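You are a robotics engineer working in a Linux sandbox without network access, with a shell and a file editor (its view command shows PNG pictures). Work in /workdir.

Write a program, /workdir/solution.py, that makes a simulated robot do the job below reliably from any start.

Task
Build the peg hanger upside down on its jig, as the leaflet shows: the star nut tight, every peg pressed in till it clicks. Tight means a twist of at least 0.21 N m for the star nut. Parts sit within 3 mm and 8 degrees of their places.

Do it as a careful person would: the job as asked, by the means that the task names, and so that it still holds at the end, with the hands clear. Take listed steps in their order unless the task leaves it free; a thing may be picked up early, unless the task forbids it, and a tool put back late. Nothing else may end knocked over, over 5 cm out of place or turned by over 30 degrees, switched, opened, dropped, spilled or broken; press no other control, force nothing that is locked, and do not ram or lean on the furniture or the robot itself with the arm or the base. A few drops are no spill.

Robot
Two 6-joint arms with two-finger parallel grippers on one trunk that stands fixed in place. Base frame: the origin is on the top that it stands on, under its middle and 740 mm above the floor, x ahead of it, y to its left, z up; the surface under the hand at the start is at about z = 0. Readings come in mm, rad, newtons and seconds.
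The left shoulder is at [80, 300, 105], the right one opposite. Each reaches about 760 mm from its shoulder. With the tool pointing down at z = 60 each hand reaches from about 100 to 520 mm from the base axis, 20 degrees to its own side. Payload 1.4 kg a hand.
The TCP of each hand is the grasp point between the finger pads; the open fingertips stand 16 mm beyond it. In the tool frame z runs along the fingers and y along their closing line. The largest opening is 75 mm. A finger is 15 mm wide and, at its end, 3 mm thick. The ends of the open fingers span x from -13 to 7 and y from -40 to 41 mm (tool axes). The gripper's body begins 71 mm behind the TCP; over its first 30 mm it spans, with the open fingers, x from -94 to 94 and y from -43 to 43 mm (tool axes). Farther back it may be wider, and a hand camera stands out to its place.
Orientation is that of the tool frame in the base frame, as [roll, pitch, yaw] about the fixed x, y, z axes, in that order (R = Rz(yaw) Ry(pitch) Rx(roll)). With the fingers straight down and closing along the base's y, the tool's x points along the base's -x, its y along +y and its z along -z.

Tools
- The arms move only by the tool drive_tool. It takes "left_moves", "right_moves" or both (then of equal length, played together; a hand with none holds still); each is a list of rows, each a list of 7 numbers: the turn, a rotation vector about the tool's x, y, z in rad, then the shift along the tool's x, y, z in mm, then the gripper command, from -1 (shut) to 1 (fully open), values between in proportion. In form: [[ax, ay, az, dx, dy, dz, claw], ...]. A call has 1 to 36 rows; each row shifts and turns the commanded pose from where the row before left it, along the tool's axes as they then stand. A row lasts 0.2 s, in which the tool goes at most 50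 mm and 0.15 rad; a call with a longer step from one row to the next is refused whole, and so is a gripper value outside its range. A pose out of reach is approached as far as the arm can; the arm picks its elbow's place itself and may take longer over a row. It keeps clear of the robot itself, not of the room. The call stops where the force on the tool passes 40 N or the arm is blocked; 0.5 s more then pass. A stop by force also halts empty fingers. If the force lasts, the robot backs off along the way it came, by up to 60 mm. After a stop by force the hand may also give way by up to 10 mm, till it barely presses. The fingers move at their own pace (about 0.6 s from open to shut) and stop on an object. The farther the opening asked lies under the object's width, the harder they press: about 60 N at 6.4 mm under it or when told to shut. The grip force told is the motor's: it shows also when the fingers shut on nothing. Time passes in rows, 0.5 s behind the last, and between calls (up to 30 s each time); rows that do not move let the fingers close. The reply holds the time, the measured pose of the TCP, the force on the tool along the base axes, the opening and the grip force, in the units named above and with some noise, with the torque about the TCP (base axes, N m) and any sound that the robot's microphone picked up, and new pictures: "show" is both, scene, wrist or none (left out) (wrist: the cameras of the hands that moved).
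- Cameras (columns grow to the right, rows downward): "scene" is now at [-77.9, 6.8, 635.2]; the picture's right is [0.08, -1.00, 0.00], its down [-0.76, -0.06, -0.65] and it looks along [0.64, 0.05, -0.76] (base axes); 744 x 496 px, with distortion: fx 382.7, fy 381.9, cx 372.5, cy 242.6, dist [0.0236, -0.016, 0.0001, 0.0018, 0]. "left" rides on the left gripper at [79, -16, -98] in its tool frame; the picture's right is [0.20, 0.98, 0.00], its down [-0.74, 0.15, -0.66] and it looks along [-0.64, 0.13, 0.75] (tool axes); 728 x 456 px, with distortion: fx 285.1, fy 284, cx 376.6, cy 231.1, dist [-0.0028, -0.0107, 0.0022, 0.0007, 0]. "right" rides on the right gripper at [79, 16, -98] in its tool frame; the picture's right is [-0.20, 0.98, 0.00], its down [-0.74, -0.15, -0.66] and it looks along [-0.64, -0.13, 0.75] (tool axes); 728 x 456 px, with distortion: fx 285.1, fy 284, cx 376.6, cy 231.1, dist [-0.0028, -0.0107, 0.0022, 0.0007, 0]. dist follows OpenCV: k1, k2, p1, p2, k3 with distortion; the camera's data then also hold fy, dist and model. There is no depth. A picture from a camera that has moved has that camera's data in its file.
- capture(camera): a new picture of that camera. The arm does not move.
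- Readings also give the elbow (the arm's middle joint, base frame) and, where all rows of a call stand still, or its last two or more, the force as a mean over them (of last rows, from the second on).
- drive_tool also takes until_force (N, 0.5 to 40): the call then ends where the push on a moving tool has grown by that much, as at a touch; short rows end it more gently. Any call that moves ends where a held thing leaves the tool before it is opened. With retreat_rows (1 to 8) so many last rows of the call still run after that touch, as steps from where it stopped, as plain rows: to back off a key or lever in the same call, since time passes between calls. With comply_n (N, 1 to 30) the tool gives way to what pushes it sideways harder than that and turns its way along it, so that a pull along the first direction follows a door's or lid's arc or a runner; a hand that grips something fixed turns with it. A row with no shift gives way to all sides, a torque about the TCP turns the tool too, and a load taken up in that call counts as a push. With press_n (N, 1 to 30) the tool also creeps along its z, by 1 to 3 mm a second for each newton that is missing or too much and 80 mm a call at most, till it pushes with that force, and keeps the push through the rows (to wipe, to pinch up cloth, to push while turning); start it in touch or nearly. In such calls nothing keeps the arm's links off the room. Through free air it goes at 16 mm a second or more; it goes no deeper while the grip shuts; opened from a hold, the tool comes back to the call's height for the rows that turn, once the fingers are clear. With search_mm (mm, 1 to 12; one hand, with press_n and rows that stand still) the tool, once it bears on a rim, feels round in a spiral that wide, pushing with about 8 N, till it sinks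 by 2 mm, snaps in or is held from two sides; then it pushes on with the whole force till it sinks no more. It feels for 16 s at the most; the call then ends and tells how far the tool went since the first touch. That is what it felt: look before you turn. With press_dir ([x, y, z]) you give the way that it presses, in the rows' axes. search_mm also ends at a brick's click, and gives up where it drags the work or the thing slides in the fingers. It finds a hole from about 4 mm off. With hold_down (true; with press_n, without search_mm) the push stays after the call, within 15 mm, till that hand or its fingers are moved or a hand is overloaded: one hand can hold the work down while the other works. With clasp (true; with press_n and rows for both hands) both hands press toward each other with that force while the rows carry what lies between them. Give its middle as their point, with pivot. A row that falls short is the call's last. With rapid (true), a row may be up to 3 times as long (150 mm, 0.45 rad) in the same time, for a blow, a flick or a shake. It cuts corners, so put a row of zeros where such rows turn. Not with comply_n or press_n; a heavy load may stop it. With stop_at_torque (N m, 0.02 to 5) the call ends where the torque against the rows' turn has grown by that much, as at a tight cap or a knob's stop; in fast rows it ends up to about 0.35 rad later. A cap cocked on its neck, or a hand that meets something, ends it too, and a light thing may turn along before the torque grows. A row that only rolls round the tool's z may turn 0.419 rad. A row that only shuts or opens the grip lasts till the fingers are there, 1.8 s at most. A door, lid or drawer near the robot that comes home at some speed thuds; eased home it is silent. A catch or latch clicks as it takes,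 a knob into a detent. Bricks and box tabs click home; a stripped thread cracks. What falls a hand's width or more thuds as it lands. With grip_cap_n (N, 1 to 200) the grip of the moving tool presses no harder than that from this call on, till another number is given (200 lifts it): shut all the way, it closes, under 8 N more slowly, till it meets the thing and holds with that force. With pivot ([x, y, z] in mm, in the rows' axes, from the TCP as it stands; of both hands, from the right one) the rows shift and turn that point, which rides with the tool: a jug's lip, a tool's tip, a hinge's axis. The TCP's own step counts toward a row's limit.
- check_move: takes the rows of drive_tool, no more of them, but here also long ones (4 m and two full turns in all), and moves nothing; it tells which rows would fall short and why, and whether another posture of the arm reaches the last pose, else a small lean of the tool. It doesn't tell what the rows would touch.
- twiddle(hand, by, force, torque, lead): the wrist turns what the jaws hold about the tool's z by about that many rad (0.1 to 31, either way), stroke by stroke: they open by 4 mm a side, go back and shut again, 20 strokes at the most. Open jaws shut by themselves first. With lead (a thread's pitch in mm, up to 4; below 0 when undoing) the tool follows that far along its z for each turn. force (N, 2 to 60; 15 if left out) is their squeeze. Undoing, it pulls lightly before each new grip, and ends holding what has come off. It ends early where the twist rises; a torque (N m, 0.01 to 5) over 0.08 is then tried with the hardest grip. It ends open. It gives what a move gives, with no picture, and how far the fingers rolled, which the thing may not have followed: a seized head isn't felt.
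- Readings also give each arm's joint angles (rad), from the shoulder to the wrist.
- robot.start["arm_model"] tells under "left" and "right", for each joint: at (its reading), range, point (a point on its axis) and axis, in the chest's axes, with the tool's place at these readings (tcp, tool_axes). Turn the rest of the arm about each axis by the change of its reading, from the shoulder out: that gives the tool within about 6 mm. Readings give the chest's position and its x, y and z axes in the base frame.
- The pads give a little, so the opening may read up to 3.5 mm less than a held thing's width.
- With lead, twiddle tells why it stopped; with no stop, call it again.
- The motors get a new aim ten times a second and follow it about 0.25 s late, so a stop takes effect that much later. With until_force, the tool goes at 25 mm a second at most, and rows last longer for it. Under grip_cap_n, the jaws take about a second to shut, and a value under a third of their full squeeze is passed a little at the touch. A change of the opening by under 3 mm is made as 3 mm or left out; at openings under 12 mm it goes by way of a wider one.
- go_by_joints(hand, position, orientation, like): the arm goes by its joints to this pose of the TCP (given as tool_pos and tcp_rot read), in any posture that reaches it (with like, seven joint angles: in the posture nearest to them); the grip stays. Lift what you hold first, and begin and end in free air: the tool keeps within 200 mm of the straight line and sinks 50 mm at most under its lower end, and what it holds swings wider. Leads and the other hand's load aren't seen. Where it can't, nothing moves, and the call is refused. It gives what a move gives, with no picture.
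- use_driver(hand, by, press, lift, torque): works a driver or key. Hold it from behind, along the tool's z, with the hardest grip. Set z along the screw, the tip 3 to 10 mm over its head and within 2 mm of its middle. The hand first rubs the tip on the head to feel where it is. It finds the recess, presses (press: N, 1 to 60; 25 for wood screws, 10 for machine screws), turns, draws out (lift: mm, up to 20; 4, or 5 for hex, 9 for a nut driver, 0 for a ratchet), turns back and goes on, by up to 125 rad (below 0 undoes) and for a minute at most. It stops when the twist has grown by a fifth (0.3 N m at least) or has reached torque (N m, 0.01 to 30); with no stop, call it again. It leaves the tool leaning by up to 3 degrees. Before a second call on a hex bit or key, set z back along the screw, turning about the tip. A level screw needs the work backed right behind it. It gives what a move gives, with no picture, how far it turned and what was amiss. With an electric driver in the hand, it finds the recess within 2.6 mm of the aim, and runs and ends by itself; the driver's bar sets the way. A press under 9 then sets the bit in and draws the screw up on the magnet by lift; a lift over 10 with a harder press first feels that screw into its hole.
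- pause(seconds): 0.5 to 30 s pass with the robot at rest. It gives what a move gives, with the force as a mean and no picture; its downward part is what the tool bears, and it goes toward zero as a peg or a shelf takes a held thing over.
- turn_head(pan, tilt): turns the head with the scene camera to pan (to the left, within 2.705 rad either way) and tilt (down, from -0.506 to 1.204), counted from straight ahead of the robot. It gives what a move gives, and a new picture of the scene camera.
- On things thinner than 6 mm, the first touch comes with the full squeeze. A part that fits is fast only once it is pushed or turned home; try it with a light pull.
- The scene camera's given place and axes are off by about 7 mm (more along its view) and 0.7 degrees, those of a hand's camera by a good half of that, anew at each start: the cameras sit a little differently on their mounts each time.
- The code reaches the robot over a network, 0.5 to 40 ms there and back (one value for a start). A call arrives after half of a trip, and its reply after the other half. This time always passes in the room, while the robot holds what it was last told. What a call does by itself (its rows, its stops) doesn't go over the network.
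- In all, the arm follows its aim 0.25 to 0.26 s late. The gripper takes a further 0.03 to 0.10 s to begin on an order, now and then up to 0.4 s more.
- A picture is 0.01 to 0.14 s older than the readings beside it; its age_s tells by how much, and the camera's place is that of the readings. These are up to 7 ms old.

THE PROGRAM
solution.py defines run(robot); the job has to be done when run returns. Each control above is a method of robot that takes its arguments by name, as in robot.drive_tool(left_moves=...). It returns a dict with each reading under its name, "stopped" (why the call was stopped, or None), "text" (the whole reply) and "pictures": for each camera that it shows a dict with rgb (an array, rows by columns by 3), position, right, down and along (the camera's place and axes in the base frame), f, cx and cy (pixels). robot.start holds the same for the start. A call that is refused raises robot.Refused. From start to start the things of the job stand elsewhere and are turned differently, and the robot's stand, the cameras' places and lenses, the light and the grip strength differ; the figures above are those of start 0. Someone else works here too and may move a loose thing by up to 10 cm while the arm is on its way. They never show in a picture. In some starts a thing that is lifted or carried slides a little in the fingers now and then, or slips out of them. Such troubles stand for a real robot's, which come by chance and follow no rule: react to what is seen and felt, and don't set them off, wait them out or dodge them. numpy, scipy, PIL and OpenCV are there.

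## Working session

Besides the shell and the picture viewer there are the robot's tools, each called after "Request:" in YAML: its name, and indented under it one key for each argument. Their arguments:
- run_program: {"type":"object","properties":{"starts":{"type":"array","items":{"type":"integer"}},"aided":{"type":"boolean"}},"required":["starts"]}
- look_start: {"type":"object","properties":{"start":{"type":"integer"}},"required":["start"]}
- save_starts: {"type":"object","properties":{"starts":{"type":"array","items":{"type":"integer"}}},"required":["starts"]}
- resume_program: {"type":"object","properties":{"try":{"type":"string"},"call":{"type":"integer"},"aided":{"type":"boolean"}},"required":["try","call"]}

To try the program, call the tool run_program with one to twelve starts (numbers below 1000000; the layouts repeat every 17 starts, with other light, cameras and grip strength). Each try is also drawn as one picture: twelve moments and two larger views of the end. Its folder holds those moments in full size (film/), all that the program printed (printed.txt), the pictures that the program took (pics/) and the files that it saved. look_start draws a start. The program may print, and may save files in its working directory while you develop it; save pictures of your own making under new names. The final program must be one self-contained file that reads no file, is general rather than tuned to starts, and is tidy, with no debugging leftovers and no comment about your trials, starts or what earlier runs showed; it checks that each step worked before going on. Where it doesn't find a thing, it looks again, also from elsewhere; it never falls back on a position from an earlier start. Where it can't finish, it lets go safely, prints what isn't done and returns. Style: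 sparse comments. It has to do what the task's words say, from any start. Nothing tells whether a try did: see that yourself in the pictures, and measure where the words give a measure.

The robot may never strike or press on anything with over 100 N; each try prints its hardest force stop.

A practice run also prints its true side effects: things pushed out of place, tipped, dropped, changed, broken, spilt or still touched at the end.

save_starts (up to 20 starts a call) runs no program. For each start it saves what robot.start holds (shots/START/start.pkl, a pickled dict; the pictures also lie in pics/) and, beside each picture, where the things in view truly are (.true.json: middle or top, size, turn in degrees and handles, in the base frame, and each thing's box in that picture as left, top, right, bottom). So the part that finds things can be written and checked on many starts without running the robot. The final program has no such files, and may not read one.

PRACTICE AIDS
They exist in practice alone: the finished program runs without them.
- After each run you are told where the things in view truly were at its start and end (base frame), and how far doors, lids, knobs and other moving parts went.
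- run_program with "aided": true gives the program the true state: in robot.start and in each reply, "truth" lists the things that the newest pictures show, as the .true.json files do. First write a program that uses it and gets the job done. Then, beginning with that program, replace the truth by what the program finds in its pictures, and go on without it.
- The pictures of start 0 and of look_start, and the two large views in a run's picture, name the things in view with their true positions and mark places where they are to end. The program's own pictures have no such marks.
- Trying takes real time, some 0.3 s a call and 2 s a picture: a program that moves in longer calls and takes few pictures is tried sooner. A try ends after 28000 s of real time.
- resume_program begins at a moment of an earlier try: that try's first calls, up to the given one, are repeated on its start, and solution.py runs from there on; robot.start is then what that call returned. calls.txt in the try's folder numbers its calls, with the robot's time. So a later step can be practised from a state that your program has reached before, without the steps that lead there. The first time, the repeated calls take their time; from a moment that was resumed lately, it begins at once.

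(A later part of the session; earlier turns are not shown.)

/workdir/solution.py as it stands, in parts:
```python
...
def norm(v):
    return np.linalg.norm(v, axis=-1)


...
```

View /tmp/slip1018.png

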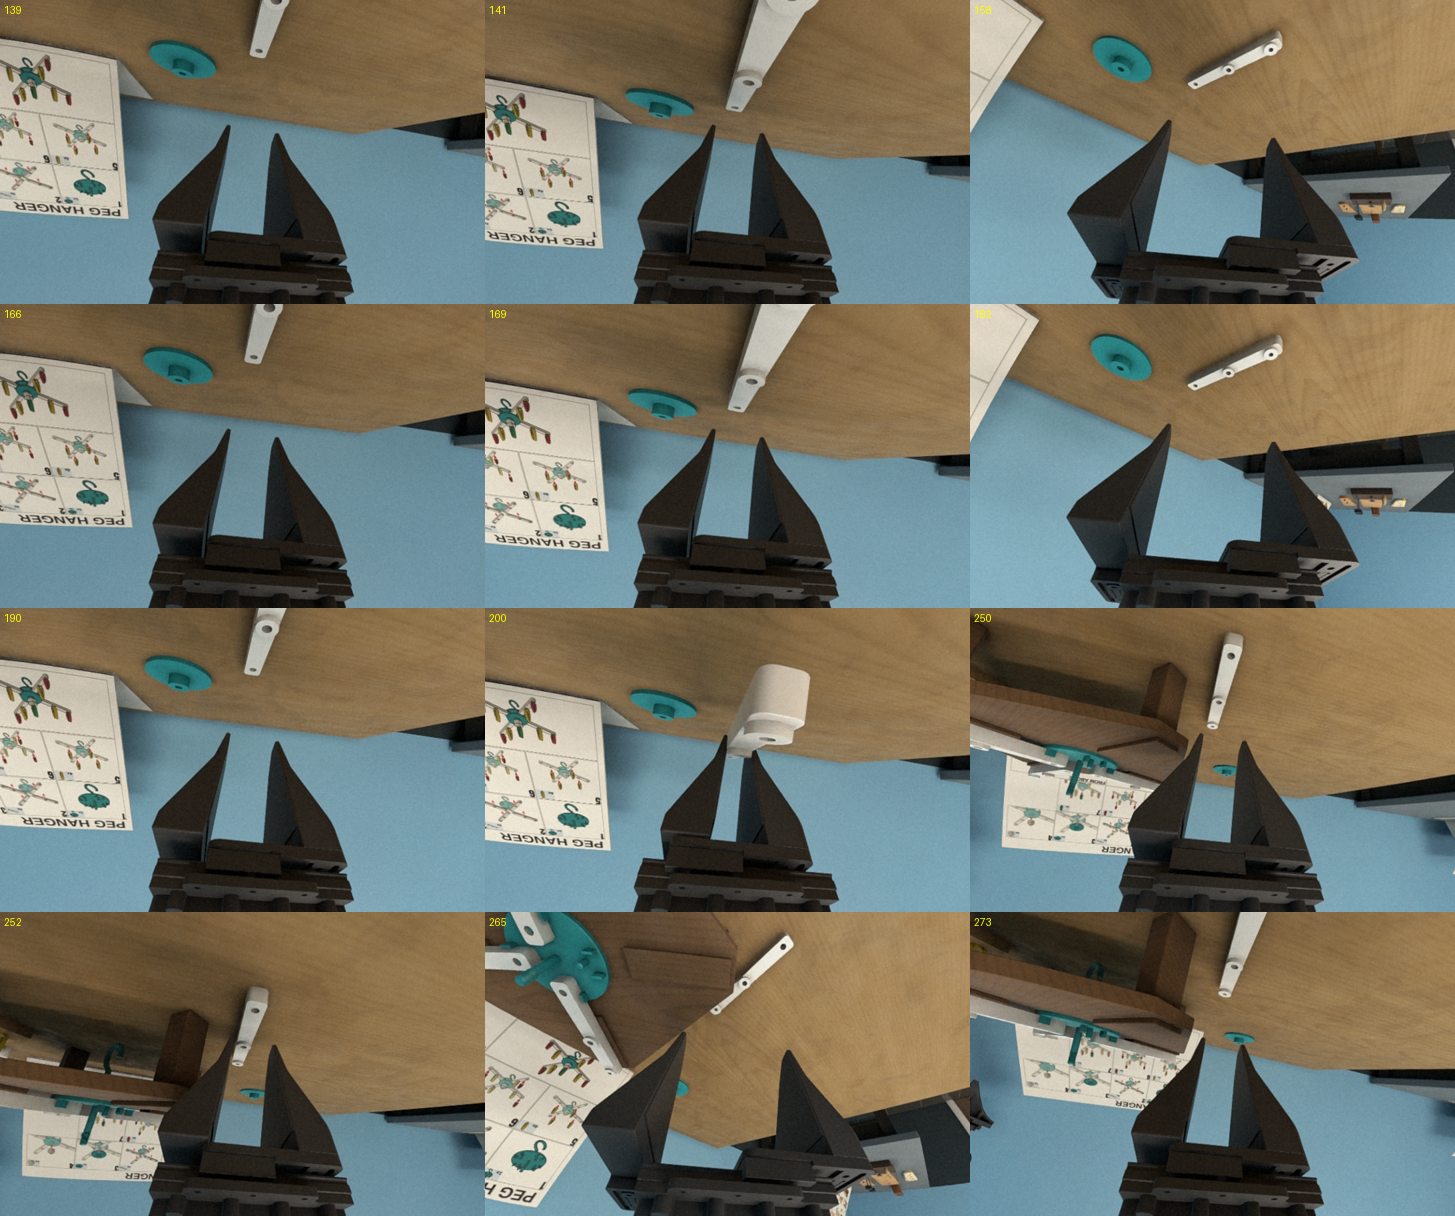

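Request:
run_program:
  starts: [8506,8509,8510,8513,8514,8501,51006,51009,51010,51013,51014,51001]

```text
start 8506: the program ran to its end; ended at 1034 s after 916 calls; force stops 0; side effects: none; picture: runs/053_start8506/film.png
truly, at the start (base frame, mm): hanger arm middle [281.0, 243.0, 9.0], turned -3.0 degrees; hanger arm middle [240.0, 293.0, 9.0], turned -9.0 degrees; hanger arm middle [273.0, 380.0, 9.0], turned 170.0 degrees; hanger arm middle [229.0, 466.0, 9.0], turned -17.0 degrees; lock disc middle [466.0, 314.0, 9.0], turned -110.0 degrees; large yellow peg middle [245.0, -226.0, 43.0], turned -55.0 degrees; small red peg middle [215.0, -184.0, 34.0], turned -55.0 degrees; large yellow peg middle [258.0, -154.0, 43.0], turned -55.0 degrees; small red peg middle [275.0, -269.0, 34.0], turned -55.0 degrees; large yellow peg middle [300.0, -124.0, 43.0], turned -55.0 degrees; small red peg middle [288.0, -196.0, 34.0], turned -55.0 degrees; large yellow peg middle [360.0, -209.0, 43.0], turned -55.0 degrees; small red peg middle [330.0, -166.0, 34.0], turned -55.0 degrees; star nut middle [532.0, -146.0, 17.0], turned -79.0 degrees; green peg middle [318.0, -239.0, 39.0], turned -55.0 degrees; peg stand middle [288.0, -196.0, 8.0], turned -55.0 degrees
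truly, at the end (base frame, mm): hanger arm middle [383.0, 113.0, 102.0], turned 45.0 degrees; hanger arm middle [258.0, -13.0, 102.0], turned -135.0 degrees; hanger arm middle [258.0, 113.0, 102.0], turned 134.0 degrees; hanger arm middle [384.0, -12.0, 102.0], turned -44.0 degrees; lock disc middle [320.0, 50.0, 116.0], turned -154.0 degrees; large yellow peg middle [384.0, 114.0, 139.0], turned 42.0 degrees; small red peg middle [427.0, 156.0, 131.0], turned 45.0 degrees; large yellow peg middle [385.0, -12.0, 139.0], turned -44.0 degrees; small red peg middle [215.0, -55.0, 131.0], turned 46.0 degrees; large yellow peg middle [257.0, 114.0, 139.0], turned -46.0 degrees; small red peg middle [428.0, -54.0, 130.0], turned -44.0 degrees; large yellow peg middle [257.0, -13.0, 139.0], turned 45.0 degrees; small red peg middle [215.0, 157.0, 131.0], turned -46.0 degrees; star nut middle [321.0, 50.0, 141.0], turned -73.0 degrees; green peg middle [320.0, 50.0, 182.0], turned -44.0 degrees; peg stand middle [288.0, -198.0, 8.0], turned -56.0 degrees
The peg hanger is built.

start 8509: the program ran to its end; ended at 1074 s after 947 calls; force stops 0; side effects: none; picture: runs/053_start8509/film.png
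truly, at the start (base frame, mm): hanger arm middle [322.0, 336.0, 9.0], turned -12.0 degrees; hanger arm middle [352.0, 430.0, 9.0], turned -15.0 degrees; hanger arm middle [253.0, 484.0, 9.0], turned 177.0 degrees; hanger arm middle [302.0, 554.0, 9.0], turned -8.0 degrees; lock disc middle [501.0, 410.0, 9.0], turned -89.0 degrees; large yellow peg middle [179.0, -103.0, 43.0], turned -123.0 degrees; small red peg middle [207.0, -59.0, 34.0], turned -123.0 degrees; large yellow peg middle [251.0, -88.0, 43.0], turned -123.0 degrees; small red peg middle [151.0, -147.0, 34.0], turned -123.0 degrees; large yellow peg middle [295.0, -116.0, 43.0], turned -123.0 degrees; small red peg middle [223.0, -131.0, 34.0], turned -123.0 degrees; large yellow peg middle [238.0, -203.0, 43.0], turned -123.0 degrees; small red peg middle [266.0, -160.0, 34.0], turned -123.0 degrees; star nut middle [445.0, -40.0, 17.0], turned -128.0 degrees; green peg middle [195.0, -175.0, 39.0], turned -123.0 degrees; peg stand middle [223.0, -131.0, 8.0], turned -123.0 degrees
truly, at the end (base frame, mm): hanger arm middle [383.0, 213.0, 102.0], turned 45.0 degrees; hanger arm middle [384.0, 87.0, 102.0], turned -45.0 degrees; hanger arm middle [258.0, 213.0, 102.0], turned 135.0 degrees; hanger arm middle [258.0, 88.0, 102.0], turned -135.0 degrees; lock disc middle [321.0, 150.0, 116.0], turned -117.0 degrees; large yellow peg middle [257.0, 214.0, 139.0], turned -45.0 degrees; small red peg middle [426.0, 257.0, 131.0], turned -135.0 degrees; large yellow peg middle [384.0, 214.0, 139.0], turned -134.0 degrees; small red peg middle [427.0, 44.0, 131.0], turned -45.0 degrees; large yellow peg middle [257.0, 87.0, 139.0], turned -135.0 degrees; small red peg middle [215.0, 256.0, 131.0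], turned -46.0 degrees; large yellow peg middle [384.0, 87.0, 139.0], turned -45.0 degrees; small red peg middle [215.0, 44.0, 131.0], turned -135.0 degrees; star nut middle [321.0, 150.0, 141.0], turned 163.0 degrees; green peg middle [321.0, 150.0, 182.0], turned -134.0 degrees; hanger hub middle [321.0, 150.0, 72.0], turned -44.0 degrees
The peg hanger is built.

start 8510: the program ran to its end; ended at 1099 s after 955 calls; force stops 0; side effects: none; picture: runs/053_start8510/film.png
truly, at the start (base frame, mm): hanger arm middle [290.0, 259.0, 9.0], turned 4.0 degrees; hanger arm middle [289.0, 316.0, 9.0], turned -10.0 degrees; hanger arm middle [310.0, 393.0, 9.0], turned 174.0 degrees; hanger arm middle [374.0, 459.0, 9.0], turned 15.0 degrees; lock disc middle [484.0, 345.0, 9.0], turned -86.0 degrees; large yellow peg middle [196.0, -252.0, 43.0], turned -112.0 degrees; small red peg middle [215.0, -204.0, 34.0], turned -112.0 degrees; large yellow peg middle [264.0, -223.0, 43.0], turned -112.0 degrees; small red peg middle [177.0, -300.0, 34.0], turned -112.0 degrees; large yellow peg middle [312.0, -242.0, 43.0], turned -112.0 degrees; small red peg middle [245.0, -271.0, 34.0], turned -112.0 degrees; large yellow peg middle [274.0, -339.0, 43.0], turned -112.0 degrees; small red peg middle [293.0, -290.0, 34.0], turned -112.0 degrees; star nut middle [442.0, -178.0, 17.0], turned -112.0 degrees; green peg middle [226.0, -319.0, 39.0], turned -112.0 degrees; peg stand middle [245.0, -271.0, 8.0], turned -112.0 degrees
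truly, at the end (base frame, mm): hanger arm middle [383.0, 112.0, 102.0], turned 45.0 degrees; hanger arm middle [256.0, -12.0, 102.0], turned -136.0 degrees; hanger arm middle [257.0, 114.0, 102.0], turned 135.0 degrees; hanger arm middle [382.0, -13.0, 102.0], turned -45.0 degrees; lock disc middle [320.0, 50.0, 116.0], turned -127.0 degrees; large yellow peg middle [383.0, -14.0, 139.0], turned -45.0 degrees; small red peg middle [426.0, 155.0, 130.0], turned -135.0 degrees; large yellow peg middle [255.0, -13.0, 139.0], turned -136.0 degrees; small red peg middle [212.0, -55.0, 130.0], turned -136.0 degrees; large yellow peg middle [383.0, 113.0, 139.0], turned -135.0 degrees; small red peg middle [425.0, -56.0, 130.0], turned -45.0 degrees; large yellow peg middle [257.0, 114.0, 139.0], turned -46.0 degrees; small red peg middle [215.0, 157.0, 130.0], turned -44.0 degrees; star nut middle [320.0, 50.0, 141.0], turned -112.0 degrees; green peg middle [320.0, 50.0, 182.0], turned -136.0 degrees; peg stand middle [245.0, -271.0, 8.0], turned -111.0 degrees
The peg hanger is built.

start 8513: the program ran to its end; ended at 1072 s after 942 calls; force stops 1, the hardest at 40 N; side effects: none; picture: runs/053_start8513/film.png
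truly, at the start (base frame, mm): hanger arm middle [237.0, 224.0, 9.0], turned 25.0 degrees; hanger arm middle [325.0, 297.0, 9.0], turned -4.0 degrees; hanger arm middle [291.0, 360.0, 9.0], turned -164.0 degrees; hanger arm middle [417.0, 458.0, 9.0], turned -16.0 degrees; lock disc middle [475.0, 279.0, 9.0], turned -59.0 degrees; large yellow peg middle [265.0, -278.0, 43.0], turned -114.0 degrees; small red peg middle [286.0, -230.0, 34.0], turned -114.0 degrees; large yellow peg middle [333.0, -251.0, 43.0], turned -114.0 degrees; small red peg middle [244.0, -325.0, 34.0], turned -114.0 degrees; large yellow peg middle [381.0, -272.0, 43.0], turned -114.0 degrees; small red peg middle [312.0, -299.0, 34.0], turned -114.0 degrees; large yellow peg middle [339.0, -367.0, 43.0], turned -114.0 degrees; small red peg middle [360.0, -320.0, 34.0], turned -114.0 degrees; star nut middle [485.0, -187.0, 17.0], turned -66.0 degrees; green peg middle [292.0, -346.0, 39.0], turned -114.0 degrees; peg stand middle [312.0, -299.0, 8.0], turned -114.0 degrees
truly, at the end (base frame, mm): hanger arm middle [257.0, -12.0, 102.0], turned -135.0 degrees; hanger arm middle [382.0, 114.0, 102.0], turned 45.0 degrees; hanger arm middle [257.0, 114.0, 102.0], turned 135.0 degrees; hanger arm middle [383.0, -12.0, 102.0], turned -45.0 degrees; lock disc middle [320.0, 52.0, 116.0], turned -115.0 degrees; large yellow peg middle [256.0, -13.0, 139.0], turned -135.0 degrees; small red peg middle [425.0, 158.0, 130.0], turned -135.0 degrees; large yellow peg middle [383.0, -13.0, 139.0], turned -44.0 degrees; small red peg middle [214.0, -55.0, 131.0], turned -135.0 degrees; large yellow peg middle [383.0, 115.0, 139.0], turned -137.0 degrees; small red peg middle [426.0, -55.0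, 131.0], turned -45.0 degrees; large yellow peg middle [256.0, 115.0, 139.0], turned -46.0 degrees; small red peg middle [214.0, 158.0, 130.0], turned -45.0 degrees; star nut middle [320.0, 51.0, 141.0], turned -58.0 degrees; green peg middle [320.0, 51.0, 182.0], turned -44.0 degrees; peg stand middle [312.0, -300.0, 8.0], turned -114.0 degrees
The peg hanger is built.

start 8514: the program ran to its end; ended at 1672 s after 1570 calls; force stops 0; side effects: none; picture: runs/053_start8514/film.png
truly, at the start (base frame, mm): hanger arm middle [298.0, 239.0, 9.0], turned -30.0 degrees; hanger arm middle [279.0, 327.0, 9.0], turned 7.0 degrees; hanger arm middle [306.0, 401.0, 9.0], turned -178.0 degrees; hanger arm middle [376.0, 467.0, 9.0], turned 15.0 degrees; lock disc middle [483.0, 237.0, 9.0], turned -74.0 degrees; large yellow peg middle [164.0, -148.0, 43.0], turned -98.0 degrees; small red peg middle [171.0, -97.0, 34.0], turned -98.0 degrees; large yellow peg middle [223.0, -104.0, 43.0], turned -98.0 degrees; small red peg middle [157.0, -200.0, 34.0], turned -98.0 degrees; large yellow peg middle [274.0, -110.0, 43.0], turned -98.0 degrees; small red peg middle [216.0, -155.0, 34.0], turned -98.0 degrees; large yellow peg middle [260.0, -213.0, 43.0], turned -98.0 degrees; small red peg middle [267.0, -162.0, 34.0], turned -98.0 degrees; star nut middle [492.0, -91.0, 17.0], turned -82.0 degrees; green peg middle [209.0, -207.0, 39.0], turned -98.0 degrees; peg stand middle [216.0, -155.0, 8.0], turned -98.0 degrees
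truly, at the end (base frame, mm): hanger arm middle [383.0, 113.0, 102.0], turned 45.0 degrees; hanger arm middle [257.0, -12.0, 102.0], turned -136.0 degrees; hanger arm middle [257.0, 112.0, 102.0], turned 136.0 degrees; hanger arm middle [384.0, -12.0, 102.0], turned -44.0 degrees; lock disc middle [321.0, 50.0, 116.0], turned -113.0 degrees; large yellow peg middle [383.0, 114.0, 139.0], turned -135.0 degrees; small red peg middle [214.0, 155.0, 131.0], turned -45.0 degrees; large yellow peg middle [257.0, 113.0, 139.0], turned -45.0 degrees; small red peg middle [428.0, -55.0, 131.0], turned -44.0 degrees; large yellow peg middle [256.0, -13.0, 139.0], turned -133.0 degrees; small red peg middle [426.0, 157.0, 131.0], turned -135.0 degrees; large yellow peg middle [385.0, -13.0, 139.0], turned -44.0 degrees; small red peg middle [214.0, -55.0, 131.0], turned -136.0 degrees; star nut middle [320.0, 50.0, 141.0], turned -128.0 degrees; green peg middle [320.0, 51.0, 182.0], turned -44.0 degrees; peg stand middle [215.0, -156.0, 8.0], turned -98.0 degrees
Trying again: the hanger arm does not go down on its seat
Trying again: the hanger arm does not go down on its seat
Trying again: the hanger arm does not go down on its seat
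Trying again: the hanger arm does not go down on its seat
Trying again: out of the right arm's reach
Trying again: the red peg does not click in
The peg hanger is built.

start 8501: the program ran to its end; ended at 1051 s after 925 calls; force stops 0; side effects: none; picture: runs/053_start8501/film.png
truly, at the start (base frame, mm): hanger arm middle [280.0, 257.0, 9.0], turned -30.0 degrees; hanger arm middle [345.0, 337.0, 9.0], turned 10.0 degrees; hanger arm middle [333.0, 390.0, 9.0], turned 175.0 degrees; hanger arm middle [392.0, 463.0, 9.0], turned -14.0 degrees; lock disc middle [567.0, 253.0, 9.0], turned -100.0 degrees; large yellow peg middle [229.0, -221.0, 43.0], turned -102.0 degrees; small red peg middle [240.0, -170.0, 34.0], turned -102.0 degrees; large yellow peg middle [290.0, -181.0, 43.0], turned -102.0 degrees; small red peg middle [218.0, -272.0, 34.0], turned -102.0 degrees; large yellow peg middle [341.0, -192.0, 43.0], turned -102.0 degrees; small red peg middle [280.0, -232.0, 34.0], turned -102.0 degrees; large yellow peg middle [320.0, -293.0, 43.0], turned -102.0 degrees; small red peg middle [331.0, -243.0, 34.0], turned -102.0 degrees; star nut middle [413.0, -256.0, 17.0], turned -87.0 degrees; green peg middle [269.0, -283.0, 39.0], turned -102.0 degrees; peg stand middle [280.0, -232.0, 8.0], turned -102.0 degrees
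truly, at the end (base frame, mm): hanger arm middle [257.0, -13.0, 102.0], turned -135.0 degrees; hanger arm middle [382.0, 113.0, 102.0], turned 45.0 degrees; hanger arm middle [256.0, 113.0, 102.0], turned 135.0 degrees; hanger arm middle [382.0, -12.0, 102.0], turned -45.0 degrees; lock disc middle [320.0, 50.0, 116.0], turned -159.0 degrees; large yellow peg middle [256.0, -14.0, 139.0], turned -135.0 degrees; small red peg middle [425.0, 156.0, 131.0], turned -135.0 degrees; large yellow peg middle [383.0, 114.0, 139.0], turned -135.0 degrees; small red peg middle [214.0, -57.0, 130.0], turned -133.0 degrees; large yellow peg middle [383.0, -13.0, 139.0], turned -45.0 degrees; small red peg middle [425.0, -56.0, 131.0], turned -45.0 degrees; large yellow peg middle [255.0, 113.0, 139.0], turned -45.0 degrees; small red peg middle [212.0, 155.0, 131.0], turned -45.0 degrees; star nut middle [319.0, 50.0, 141.0], turned -78.0 degrees; green peg middle [320.0, 51.0, 182.0], turned -43.0 degrees; peg stand middle [279.0, -232.0, 8.0], turned -102.0 degrees
Trying again: the hanger arm is not where it was
The peg hanger is built.

start 51006: the program ran to its end; ended at 1021 s after 906 calls; force stops 1, the hardest at 40 N; side effects: none; picture: runs/053_start51006/film.png
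truly, at the start (base frame, mm): hanger arm middle [281.0, 243.0, 9.0], turned -3.0 degrees; hanger arm middle [240.0, 293.0, 9.0], turned -9.0 degrees; hanger arm middle [273.0, 380.0, 9.0], turned 170.0 degrees; hanger arm middle [229.0, 466.0, 9.0], turned -17.0 degrees; lock disc middle [466.0, 314.0, 9.0], turned -110.0 degrees; large yellow peg middle [245.0, -226.0, 43.0], turned -55.0 degrees; small red peg middle [215.0, -184.0, 34.0], turned -55.0 degrees; large yellow peg middle [258.0, -154.0, 43.0], turned -55.0 degrees; small red peg middle [275.0, -269.0, 34.0], turned -55.0 degrees; large yellow peg middle [300.0, -124.0, 43.0], turned -55.0 degrees; small red peg middle [288.0, -196.0, 34.0], turned -55.0 degrees; large yellow peg middle [360.0, -209.0, 43.0], turned -55.0 degrees; small red peg middle [330.0, -166.0, 34.0], turned -55.0 degrees; star nut middle [532.0, -146.0, 17.0], turned -79.0 degrees; green peg middle [318.0, -239.0, 39.0], turned -55.0 degrees; peg stand middle [288.0, -196.0, 8.0], turned -55.0 degrees
truly, at the end (base frame, mm): hanger arm middle [382.0, 113.0, 102.0], turned 45.0 degrees; hanger arm middle [258.0, -13.0, 102.0], turned -135.0 degrees; hanger arm middle [257.0, 113.0, 102.0], turned 135.0 degrees; hanger arm middle [383.0, -12.0, 102.0], turned -45.0 degrees; lock disc middle [320.0, 50.0, 116.0], turned -148.0 degrees; large yellow peg middle [383.0, 114.0, 139.0], turned 45.0 degrees; small red peg middle [426.0, 157.0, 131.0], turned 45.0 degrees; large yellow peg middle [384.0, -13.0, 139.0], turned -46.0 degrees; small red peg middle [215.0, -56.0, 131.0], turned 46.0 degrees; large yellow peg middle [257.0, 114.0, 139.0], turned -45.0 degrees; small red peg middle [426.0, -55.0, 131.0], turned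 -45.0 degrees; large yellow peg middle [257.0, -14.0, 139.0], turned 45.0 degrees; small red peg middle [215.0, 157.0, 131.0], turned -46.0 degrees; star nut middle [320.0, 50.0, 141.0], turned -72.0 degrees; green peg middle [320.0, 50.0, 182.0], turned -44.0 degrees; peg stand middle [288.0, -197.0, 8.0], turned -55.0 degrees
The peg hanger is built.

start 51009: the program ran to its end; ended at 1045 s after 933 calls; force stops 0; side effects: none; picture: runs/053_start51009/film.png
truly, at the start (base frame, mm): hanger arm middle [322.0, 336.0, 9.0], turned -12.0 degrees; hanger arm middle [352.0, 430.0, 9.0], turned -15.0 degrees; hanger arm middle [253.0, 484.0, 9.0], turned 177.0 degrees; hanger arm middle [302.0, 554.0, 9.0], turned -8.0 degrees; lock disc middle [501.0, 410.0, 9.0], turned -89.0 degrees; large yellow peg middle [179.0, -103.0, 43.0], turned -123.0 degrees; small red peg middle [207.0, -59.0, 34.0], turned -123.0 degrees; large yellow peg middle [251.0, -88.0, 43.0], turned -123.0 degrees; small red peg middle [151.0, -147.0, 34.0], turned -123.0 degrees; large yellow peg middle [295.0, -116.0, 43.0], turned -123.0 degrees; small red peg middle [223.0, -131.0, 34.0], turned -123.0 degrees; large yellow peg middle [238.0, -203.0, 43.0], turned -123.0 degrees; small red peg middle [266.0, -160.0, 34.0], turned -123.0 degrees; star nut middle [445.0, -40.0, 17.0], turned -128.0 degrees; green peg middle [195.0, -175.0, 39.0], turned -123.0 degrees; peg stand middle [223.0, -131.0, 8.0], turned -123.0 degrees
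truly, at the end (base frame, mm): hanger arm middle [383.0, 214.0, 102.0], turned 46.0 degrees; hanger arm middle [383.0, 88.0, 102.0], turned -45.0 degrees; hanger arm middle [258.0, 214.0, 102.0], turned 135.0 degrees; hanger arm middle [258.0, 88.0, 102.0], turned -135.0 degrees; lock disc middle [321.0, 151.0, 116.0], turned -131.0 degrees; large yellow peg middle [257.0, 215.0, 139.0], turned -45.0 degrees; small red peg middle [425.0, 258.0, 131.0], turned -134.0 degrees; large yellow peg middle [257.0, 87.0, 139.0], turned -134.0 degrees; small red peg middle [426.0, 45.0, 131.0], turned -45.0 degrees; large yellow peg middle [383.0, 215.0, 139.0], turned -134.0 degrees; small red peg middle [215.0, 258.0, 131.0], turned -45.0 degrees; large yellow peg middle [383.0, 87.0, 139.0], turned -44.0 degrees; small red peg middle [215.0, 45.0, 131.0], turned -134.0 degrees; star nut middle [320.0, 151.0, 141.0], turned 167.0 degrees; green peg middle [320.0, 150.0, 182.0], turned -134.0 degrees; hanger hub middle [320.0, 151.0, 72.0], turned -45.0 degrees
The peg hanger is built.

start 51010: the program ran to its end; ended at 1070 s after 945 calls; force stops 0; side effects: none; picture: runs/053_start51010/film.png
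truly, at the start (base frame, mm): hanger arm middle [290.0, 259.0, 9.0], turned 4.0 degrees; hanger arm middle [289.0, 316.0, 9.0], turned -10.0 degrees; hanger arm middle [310.0, 393.0, 9.0], turned 174.0 degrees; hanger arm middle [374.0, 459.0, 9.0], turned 15.0 degrees; lock disc middle [484.0, 345.0, 9.0], turned -86.0 degrees; large yellow peg middle [196.0, -252.0, 43.0], turned -112.0 degrees; small red peg middle [215.0, -204.0, 34.0], turned -112.0 degrees; large yellow peg middle [264.0, -223.0, 43.0], turned -112.0 degrees; small red peg middle [177.0, -300.0, 34.0], turned -112.0 degrees; large yellow peg middle [312.0, -242.0, 43.0], turned -112.0 degrees; small red peg middle [245.0, -271.0, 34.0], turned -112.0 degrees; large yellow peg middle [274.0, -339.0, 43.0], turned -112.0 degrees; small red peg middle [293.0, -290.0, 34.0], turned -112.0 degrees; star nut middle [442.0, -178.0, 17.0], turned -112.0 degrees; green peg middle [226.0, -319.0, 39.0], turned -112.0 degrees; peg stand middle [245.0, -271.0, 8.0], turned -112.0 degrees
truly, at the end (base frame, mm): hanger arm middle [383.0, 112.0, 102.0], turned 44.0 degrees; hanger arm middle [255.0, -12.0, 102.0], turned -136.0 degrees; hanger arm middle [257.0, 114.0, 102.0], turned 134.0 degrees; hanger arm middle [382.0, -13.0, 102.0], turned -46.0 degrees; lock disc middle [319.0, 51.0, 116.0], turned -125.0 degrees; large yellow peg middle [382.0, -13.0, 139.0], turned -45.0 degrees; small red peg middle [427.0, 154.0, 131.0], turned -136.0 degrees; large yellow peg middle [255.0, -12.0, 139.0], turned -136.0 degrees; small red peg middle [212.0, -54.0, 130.0], turned -136.0 degrees; large yellow peg middle [384.0, 112.0, 139.0], turned -136.0 degrees; small red peg middle [424.0, -56.0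, 131.0], turned -45.0 degrees; large yellow peg middle [256.0, 115.0, 139.0], turned -46.0 degrees; small red peg middle [215.0, 158.0, 130.0], turned -45.0 degrees; star nut middle [320.0, 50.0, 141.0], turned -119.0 degrees; green peg middle [320.0, 51.0, 182.0], turned -46.0 degrees; peg stand middle [245.0, -271.0, 8.0], turned -112.0 degrees
Trying again: the red peg does not click in
The peg hanger is built.

start 51013: the program ran to its end; ended at 998 s after 880 calls; force stops 0; side effects: none; picture: runs/053_start51013/film.png
truly, at the start (base frame, mm): hanger arm middle [237.0, 224.0, 9.0], turned 25.0 degrees; hanger arm middle [325.0, 297.0, 9.0], turned -4.0 degrees; hanger arm middle [291.0, 360.0, 9.0], turned -164.0 degrees; hanger arm middle [417.0, 458.0, 9.0], turned -16.0 degrees; lock disc middle [475.0, 279.0, 9.0], turned -59.0 degrees; large yellow peg middle [265.0, -278.0, 43.0], turned -114.0 degrees; small red peg middle [286.0, -230.0, 34.0], turned -114.0 degrees; large yellow peg middle [333.0, -251.0, 43.0], turned -114.0 degrees; small red peg middle [244.0, -325.0, 34.0], turned -114.0 degrees; large yellow peg middle [381.0, -272.0, 43.0], turned -114.0 degrees; small red peg middle [312.0, -299.0, 34.0], turned -114.0 degrees; large yellow peg middle [339.0, -367.0, 43.0], turned -114.0 degrees; small red peg middle [360.0, -320.0, 34.0], turned -114.0 degrees; star nut middle [485.0, -187.0, 17.0], turned -66.0 degrees; green peg middle [292.0, -346.0, 39.0], turned -114.0 degrees; peg stand middle [312.0, -299.0, 8.0], turned -114.0 degrees
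truly, at the end (base frame, mm): hanger arm middle [257.0, -12.0, 102.0], turned -135.0 degrees; hanger arm middle [383.0, -11.0, 102.0], turned -44.0 degrees; hanger arm middle [258.0, 115.0, 102.0], turned 134.0 degrees; hanger arm middle [383.0, 114.0, 102.0], turned 45.0 degrees; lock disc middle [319.0, 51.0, 116.0], turned -87.0 degrees; large yellow peg middle [256.0, -13.0, 139.0], turned -135.0 degrees; small red peg middle [426.0, 157.0, 131.0], turned -135.0 degrees; large yellow peg middle [383.0, -12.0, 139.0], turned -44.0 degrees; small red peg middle [214.0, -55.0, 131.0], turned -135.0 degrees; large yellow peg middle [383.0, 115.0, 139.0], turned -136.0 degrees; small red peg middle [426.0, -54.0, 130.0], turned -44.0 degrees; large yellow peg middle [257.0, 115.0, 139.0], turned -46.0 degrees; small red peg middle [215.0, 158.0, 130.0], turned -46.0 degrees; star nut middle [320.0, 51.0, 141.0], turned -74.0 degrees; green peg middle [320.0, 51.0, 182.0], turned -45.0 degrees; peg stand middle [312.0, -298.0, 8.0], turned -114.0 degrees
The peg hanger is built.

start 51014: the program ran to its end; ended at 1122 s after 1004 calls; force stops 1, the hardest at 40 N; side effects: none; picture: runs/053_start51014/film.png
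truly, at the start (base frame, mm): hanger arm middle [298.0, 239.0, 9.0], turned -30.0 degrees; hanger arm middle [279.0, 327.0, 9.0], turned 7.0 degrees; hanger arm middle [306.0, 401.0, 9.0], turned -178.0 degrees; hanger arm middle [376.0, 467.0, 9.0], turned 15.0 degrees; lock disc middle [483.0, 237.0, 9.0], turned -74.0 degrees; large yellow peg middle [164.0, -148.0, 43.0], turned -98.0 degrees; small red peg middle [171.0, -97.0, 34.0], turned -98.0 degrees; large yellow peg middle [223.0, -104.0, 43.0], turned -98.0 degrees; small red peg middle [157.0, -200.0, 34.0], turned -98.0 degrees; large yellow peg middle [274.0, -110.0, 43.0], turned -98.0 degrees; small red peg middle [216.0, -155.0, 34.0], turned -98.0 degrees; large yellow peg middle [260.0, -213.0, 43.0], turned -98.0 degrees; small red peg middle [267.0, -162.0, 34.0], turned -98.0 degrees; star nut middle [492.0, -91.0, 17.0], turned -82.0 degrees; green peg middle [209.0, -207.0, 39.0], turned -98.0 degrees; peg stand middle [216.0, -155.0, 8.0], turned -98.0 degrees
truly, at the end (base frame, mm): hanger arm middle [383.0, -13.0, 102.0], turned -45.0 degrees; hanger arm middle [382.0, 113.0, 102.0], turned 45.0 degrees; hanger arm middle [257.0, 113.0, 102.0], turned 134.0 degrees; hanger arm middle [255.0, -13.0, 102.0], turned -136.0 degrees; lock disc middle [319.0, 49.0, 116.0], turned -110.0 degrees; large yellow peg middle [383.0, 114.0, 139.0], turned -135.0 degrees; small red peg middle [215.0, 157.0, 131.0], turned -45.0 degrees; large yellow peg middle [256.0, 114.0, 139.0], turned -46.0 degrees; small red peg middle [426.0, -56.0, 130.0], turned -45.0 degrees; large yellow peg middle [255.0, -13.0, 139.0], turned -133.0 degrees; small red peg middle [425.0, 156.0, 131.0], turned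 -135.0 degrees; large yellow peg middle [383.0, -14.0, 139.0], turned -44.0 degrees; small red peg middle [211.0, -55.0, 131.0], turned -132.0 degrees; star nut middle [319.0, 50.0, 141.0], turned -133.0 degrees; green peg middle [319.0, 50.0, 182.0], turned -44.0 degrees; peg stand middle [217.0, -155.0, 8.0], turned -99.0 degrees
The peg hanger is built.

start 51001: the program ran to its end; ended at 1065 s after 971 calls; force stops 0; side effects: none; picture: runs/053_start51001/film.png
truly, at the start (base frame, mm): hanger arm middle [280.0, 257.0, 9.0], turned -30.0 degrees; hanger arm middle [345.0, 337.0, 9.0], turned 10.0 degrees; hanger arm middle [333.0, 390.0, 9.0], turned 175.0 degrees; hanger arm middle [392.0, 463.0, 9.0], turned -14.0 degrees; lock disc middle [567.0, 253.0, 9.0], turned -100.0 degrees; large yellow peg middle [229.0, -221.0, 43.0], turned -102.0 degrees; small red peg middle [240.0, -170.0, 34.0], turned -102.0 degrees; large yellow peg middle [290.0, -181.0, 43.0], turned -102.0 degrees; small red peg middle [218.0, -272.0, 34.0], turned -102.0 degrees; large yellow peg middle [341.0, -192.0, 43.0], turned -102.0 degrees; small red peg middle [280.0, -232.0, 34.0], turned -102.0 degrees; large yellow peg middle [320.0, -293.0, 43.0], turned -102.0 degrees; small red peg middle [331.0, -243.0, 34.0], turned -102.0 degrees; star nut middle [413.0, -256.0, 17.0], turned -87.0 degrees; green peg middle [269.0, -283.0, 39.0], turned -102.0 degrees; peg stand middle [280.0, -232.0, 8.0], turned -102.0 degrees
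truly, at the end (base frame, mm): hanger arm middle [256.0, -12.0, 102.0], turned -136.0 degrees; hanger arm middle [383.0, 112.0, 102.0], turned 44.0 degrees; hanger arm middle [257.0, 113.0, 102.0], turned 135.0 degrees; hanger arm middle [382.0, -13.0, 102.0], turned -45.0 degrees; lock disc middle [320.0, 50.0, 116.0], turned -130.0 degrees; large yellow peg middle [383.0, -14.0, 139.0], turned -45.0 degrees; small red peg middle [427.0, 154.0, 130.0], turned -136.0 degrees; large yellow peg middle [256.0, -13.0, 139.0], turned -136.0 degrees; small red peg middle [213.0, -55.0, 131.0], turned -136.0 degrees; large yellow peg middle [384.0, 113.0, 139.0], turned -136.0 degrees; small red peg middle [425.0, -56.0, 131.0], turned -45.0 degrees; large yellow peg middle [256.0, 114.0, 139.0], turned -45.0 degrees; small red peg middle [214.0, 157.0, 131.0], turned -45.0 degrees; star nut middle [320.0, 50.0, 141.0], turned -74.0 degrees; green peg middle [319.0, 50.0, 182.0], turned -45.0 degrees; peg stand middle [282.0, -232.0, 8.0], turned -103.0 degrees
Trying again: the hanger arm is not where it was
The peg hanger is built.
```

```bash
cd /workdir && md5sum solution.py runs/053_start8506/solution.py && python3 - <<'E'
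import numpy as np
R={8506:((320,50),(321,50),[(427,156),(215,-55),(428,-54),(215,157)]),
8509:((320,150),(321,150),[(426,257),(427,44),(215,256),(215,44)]),
8510:((320,50),(320,50),[(426,155),(212,-55),(425,-56),(215,157)]),
8513:((320,50),(320,51),[(425,158),(214,-55),(426,-55),(214,158)]),
8514:((320,50),(320,50),[(214,155),(428,-55),(426,157),(214,-55)]),
8501:((320,50),(319,50),[(425,156),(214,-57),(425,-56),(212,155)]),
51006:((320,50),(320,50),[(426,157),(215,-56),(426,-55),(215,157)]),
51009:((320,150),(320,151),[(425,258),(426,45),(215,258),(215,45)]),
51010:((320,50),(320,50),[(427,154),(212,-54),(424,-56),(215,158)]),
51013:((320,50),(320,51),[(426,157),(214,-55),(426,-54),(215,158)]),
51014:((320,50),(319,50),[(215,157),(426,-56),(425,156),(211,-55)]),
51001:((320,50),(320,50),[(427,154),(213,-55),(425,-56),(214,157)])}
a=150/2**.5
for s,(j,h,P) in R.items():
    P=np.array(P,float)
    f=lambda c:np.linalg.norm(np.abs(P-c)-a,axis=1).max()
    print(s,'worst outer peg: vs jig %.1f  vs hub %.1f'%(f(np.array(j)),f(np.array(h))))
E
for s in 8513 51006 51014; do echo == $s; grep -v -E "^[0-9]+ [0-9.]+ s (drive_tool|capture)$" runs/053_start$s/calls.txt | head -20; done; ls dev src; sed -n 1889,1947p solution.py; sed -n 2207,2300p solution.py
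```

```text
a3de3a98a13da446e24eb5c43ececdca  solution.py
a3de3a98a13da446e24eb5c43ececdca  runs/053_start8506/solution.py
8506 worst outer peg: vs jig 2.8  vs hub 2.3
8509 worst outer peg: vs jig 1.1  vs hub 1.4
8510 worst outer peg: vs jig 2.2  vs hub 2.2
8513 worst outer peg: vs jig 2.2  vs hub 1.4
8514 worst outer peg: vs jig 2.2  vs hub 2.2
8501 worst outer peg: vs jig 2.2  vs hub 1.4
51006 worst outer peg: vs jig 1.4  vs hub 1.4
51009 worst outer peg: vs jig 2.2  vs hub 1.4
51010 worst outer peg: vs jig 2.8  vs hub 2.8
51013 worst outer peg: vs jig 2.2  vs hub 1.4
51014 worst outer peg: vs jig 3.1  vs hub 2.3
51001 worst outer peg: vs jig 2.3  vs hub 2.3
== 8513
3 6.3 s turn_head
446 576.0 s pause
447 577.0 s pause
449 578.8 s pause
450 579.8 s pause
655 783.1 s go_by_joints
== 51006
3 6.5 s turn_head
4 10.3 s turn_head
437 564.0 s pause
438 565.0 s pause
543 665.2 s go_by_joints
== 51014
3 6.4 s turn_head
482 603.4 s pause
483 604.4 s pause
485 606.1 s pause
486 607.1 s pause
942 1054.7 s go_by_joints
dev:
D.json
bars.py
base0.py
bundle.py
crop.py
drift.py
drop.py
e1.py
e10.py
e2.py
e3.py
e4.py
e5.py
e6.py
e7.py
e8.py
e9.py
ev.sh
full.py
jigviews.pkl
kin.py
kin0.py
lay.py
lint.py
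mock.py
mocks.sh
models.py
mont.py
p1.py
p2.py
p3.py
pegfit.py
pegt.py
replay.py
resume.py
resume.sh
selfc.py
show.py
solution_036.py
surv.py
tableviews.pkl
tf.sh
tr.sh
trace.py
util.py
views.py
vu.py

src:
a_geom.py
b_shapes.py
c_vision.py
d_arm.py
e_plan.py
f_eyes.py
g_job.py
h_main.py
    def dab(self, arm, T):
        """Sets the part lightly on the mouth of its seat; returns the seat as the part then tells it."""
        for depth, gain in ((.5, .5), (3, .2), (5.5, 0)):
            arm.track(self.tool_for(arm, T, ENTRY[arm.held.kind] - depth), gain, upward=0)
        return shifted(T, (arm.T @ arm.hold - T)[:3, 3] * [.6, .6, 0])

    def touch_beside(self, arm, place, aside):
        """Sets a peg's stem down beside its hole, which tells how far from the camera the peg is."""
        for _ in range(3):
            sight = (place() - arm.T @ arm.mount)[:3, 3]
            beside = shifted(place(), unit(np.cross(sight, UP)) * (STEM_RADIUS[arm.held.kind] + aside))
            self.hover(arm, beside, 1.2)
            self.dab(arm, beside)
            self.look(arm)
            tip = apply(arm.T, tip_of(arm))
            sight = unit(tip - (arm.T @ arm.mount)[:3, 3])
            farther = (place()[2, 3] - tip[2]) / sight[2]
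            arm.hold = inv(arm.T) @ shifted(arm.T @ arm.hold, sight * np.clip(farther, -5, 5))
            if abs(farther) < 4:
                break

    def lower(self, arm, T):
        """Lowers the part till it rests on something; returns the height left."""
        for height in [*np.arange(ENTRY[arm.held.kind] - 8, 0, -5), -1.5, -3]:
            if height < self.height(arm, T):
                arm.track(self.tool_for(arm, T, height), .2, upward=0)
            if self.height(arm, T) > max(height, 0) + 6:
                break
        return self.height(arm, T)

    def work_down(self, arm, T):
        """Lifts a part that has caught on its way down, and lowers it again a little to each side."""
        for step in at_level(np.vstack([(0, 0), ring(.6, 4), (0, 0), ring(1.2, 6)]), 0):
            free = self.tool_for(arm, shifted(T, step), self.height(arm, T) + 2)
            arm.track(free, .6, upward=0)
            arm.settle(free, .45, tip_of(arm), 2)
            if self.lower(arm, shifted(T, step)) < 3:
                break

    def feel_in(self, arm, T):
        """Dabs the held part on its seat and around it till it sinks in, then lowers it; returns the height left.
        The nut stops on its thread."""
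        for step in at_level(np.vstack([(0, 0), ring(1.3, 6), ring(2.5, 10)]), 0):
            self.hover(arm, shifted(T, step))
            found = self.dab(arm, shifted(T, step))
            if self.height(arm, T) < ENTRY[arm.held.kind] - 2.8:
                if self.lower(arm, found) > 3 and arm.held.kind != 'nut':
                    self.work_down(arm, T)
                break
        return self.height(arm, T)

    def let_go(self, arm, state):
        part, arm.held = arm.held, None
        part.T, part.state, part.fell, part.level = arm.T @ arm.hold, state, False, None
        arm.open(arm.gap + 14)
        if part.kind == 'bar' and tilt_of(part.T) > .3:
            arm.slide(arm.T @ pose(-20 * UP), 6)  # one finger lies under it
        self.withdraw(arm, clear_above(part.kind))

    def mount(self, arm):
        """Puts the held part in its seat."""
        part, self.tries = arm.held, self.tries + 1
        ways = [cheapest(ways) for ways in self.seat_ways([held_key(arm)], part) if ways]
        if not ways or self.tries > 3:
            return self.set_aside(arm)
        chosen = min(ways, key=lambda way: norm(way[2][:3, 3] - self.seat))[2]

        def place():
            return self.seat_near(part.kind, chosen)
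        self.bring_over(arm, place, ENTRY[part.kind])
        if part.kind in PEG_HEIGHT:
            self.press_in(arm, self.find_mouth(arm, place))
        else:
            self.slip_on(arm, place)
        seat = place()
        self.let_go(arm, 'placed')
        if part.kind in PEG_HEIGHT:
            base = min(self.all('nut' if part.kind == 'green' else 'bar'), key=lambda t: norm(t.middle - part.middle))
            part.T = pose(seat[:3, 3], part.T[:3, :3])
            part.base = base, inv(base.T) @ part.T
        else:
            self.confirm(arm, part, seat)
            part.level = None if part.kind == 'nut' else seat[2, 3]

    def slip_on(self, arm, place):
        """Lowers the held part over its pin or the stud. A bar may tip in the fingers instead of going down."""
        kind, left = arm.held.kind, self.feel_in(arm, place())
        if kind == 'bar':
            self.see_hold(arm)
            left = max(left, self.height(arm, place()) - 2)
        if left > (ENTRY['nut'] - 3.5 if kind == 'nut' else 3):
            raise Trouble(f'the {name_of(kind)} does not go down on its seat')

    def confirm(self, arm, part, seat):
        """Sees that a part that has been let go is in its seat."""
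        for swing in (0, .6, -.6):
            if swing:
                arm = self.view_of(part.middle, 170, swing)
            body = self.look(arm)[1].get(part)
            if body and body.found(25) and norm((part.T - seat)[:2, 3]) < 6 and tilt_of(part.T) < 7 * DEG:
                return
        part.state, part.fell = 'lost', True
        raise Trouble(f'the {name_of(part.kind)} did not stay in its seat')

    # -------- the pegs

    def find_mouth(self, arm, place):
        """Dabs the peg on its socket and around it till the stem lies lower than on the rim.
        On the rim it skids away from the wrist, so the nearer side comes first."""
        self.touch_beside(arm, place, 2)
        touches, nearer = [arm.reading], rz(np.arctan2(*-arm.T[1::-1, 2]))
        for step in at_level(np.vstack([(0, 0), (1, 0), (0, 0), ring(1.2, 5)[1:], (2.4, 0)]), 0) @ nearer.T:
            self.hover(arm, shifted(place(), step), 1.5)
            self.look(arm, [.03] * 3 + [.001] * 3)
            arm.settle(self.tool_for(arm, shifted(place(), step), STEM + 2.5), .45, tip_of(arm), 4)
            found = self.dab(arm, shifted(place(), step))
            rim = np.mean(sorted(apply(arm.pose_at(reading), tip_of(arm))[2] for reading in touches)[-2:])
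            if apply(arm.T, tip_of(arm))[2] < rim - .7:
                return found
            touches.append(arm.reading)
        raise Trouble(f'the {name_of(arm.held.kind)} does not find its socket')

    def press(self, arm, T, most):
        """Presses the held peg straight down, ever harder, till it clicks; tells whether it did."""
        def resting():
            return arm.as_read(inverse(arm.hand, self.tool_for(arm, T, max(self.height(arm, T), 0))))

        def push(force):
            return arm.play(arm.rows_to([resting() + force * press_lead(arm.hand, arm.q)], 20))
        clicked = False
        for force in range(5, most + 1, 3):
            reply = push(force)
            clicked = bool(re.search('heard:.*(snap|click)', reply['text']))
            if clicked:
                push(force + 2)
            if clicked or fell_short(reply):
                break
        for _ in range(2):
            arm.play(arm.rows_to([resting()], 8))
        return clicked

    def press_in(self, arm, T):
        for most in (29, 38, 44):
            if self.press(arm, T, most):
                return
            if self.height(arm, T) > STEM - 3.5:
                break
        if self.height(arm, T) > 1.5:
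            raise Trouble(f'the {name_of(arm.held.kind)} does not click in')

    # -------- the nut and the bars under it

    def turn_hanger(self, angle):
```

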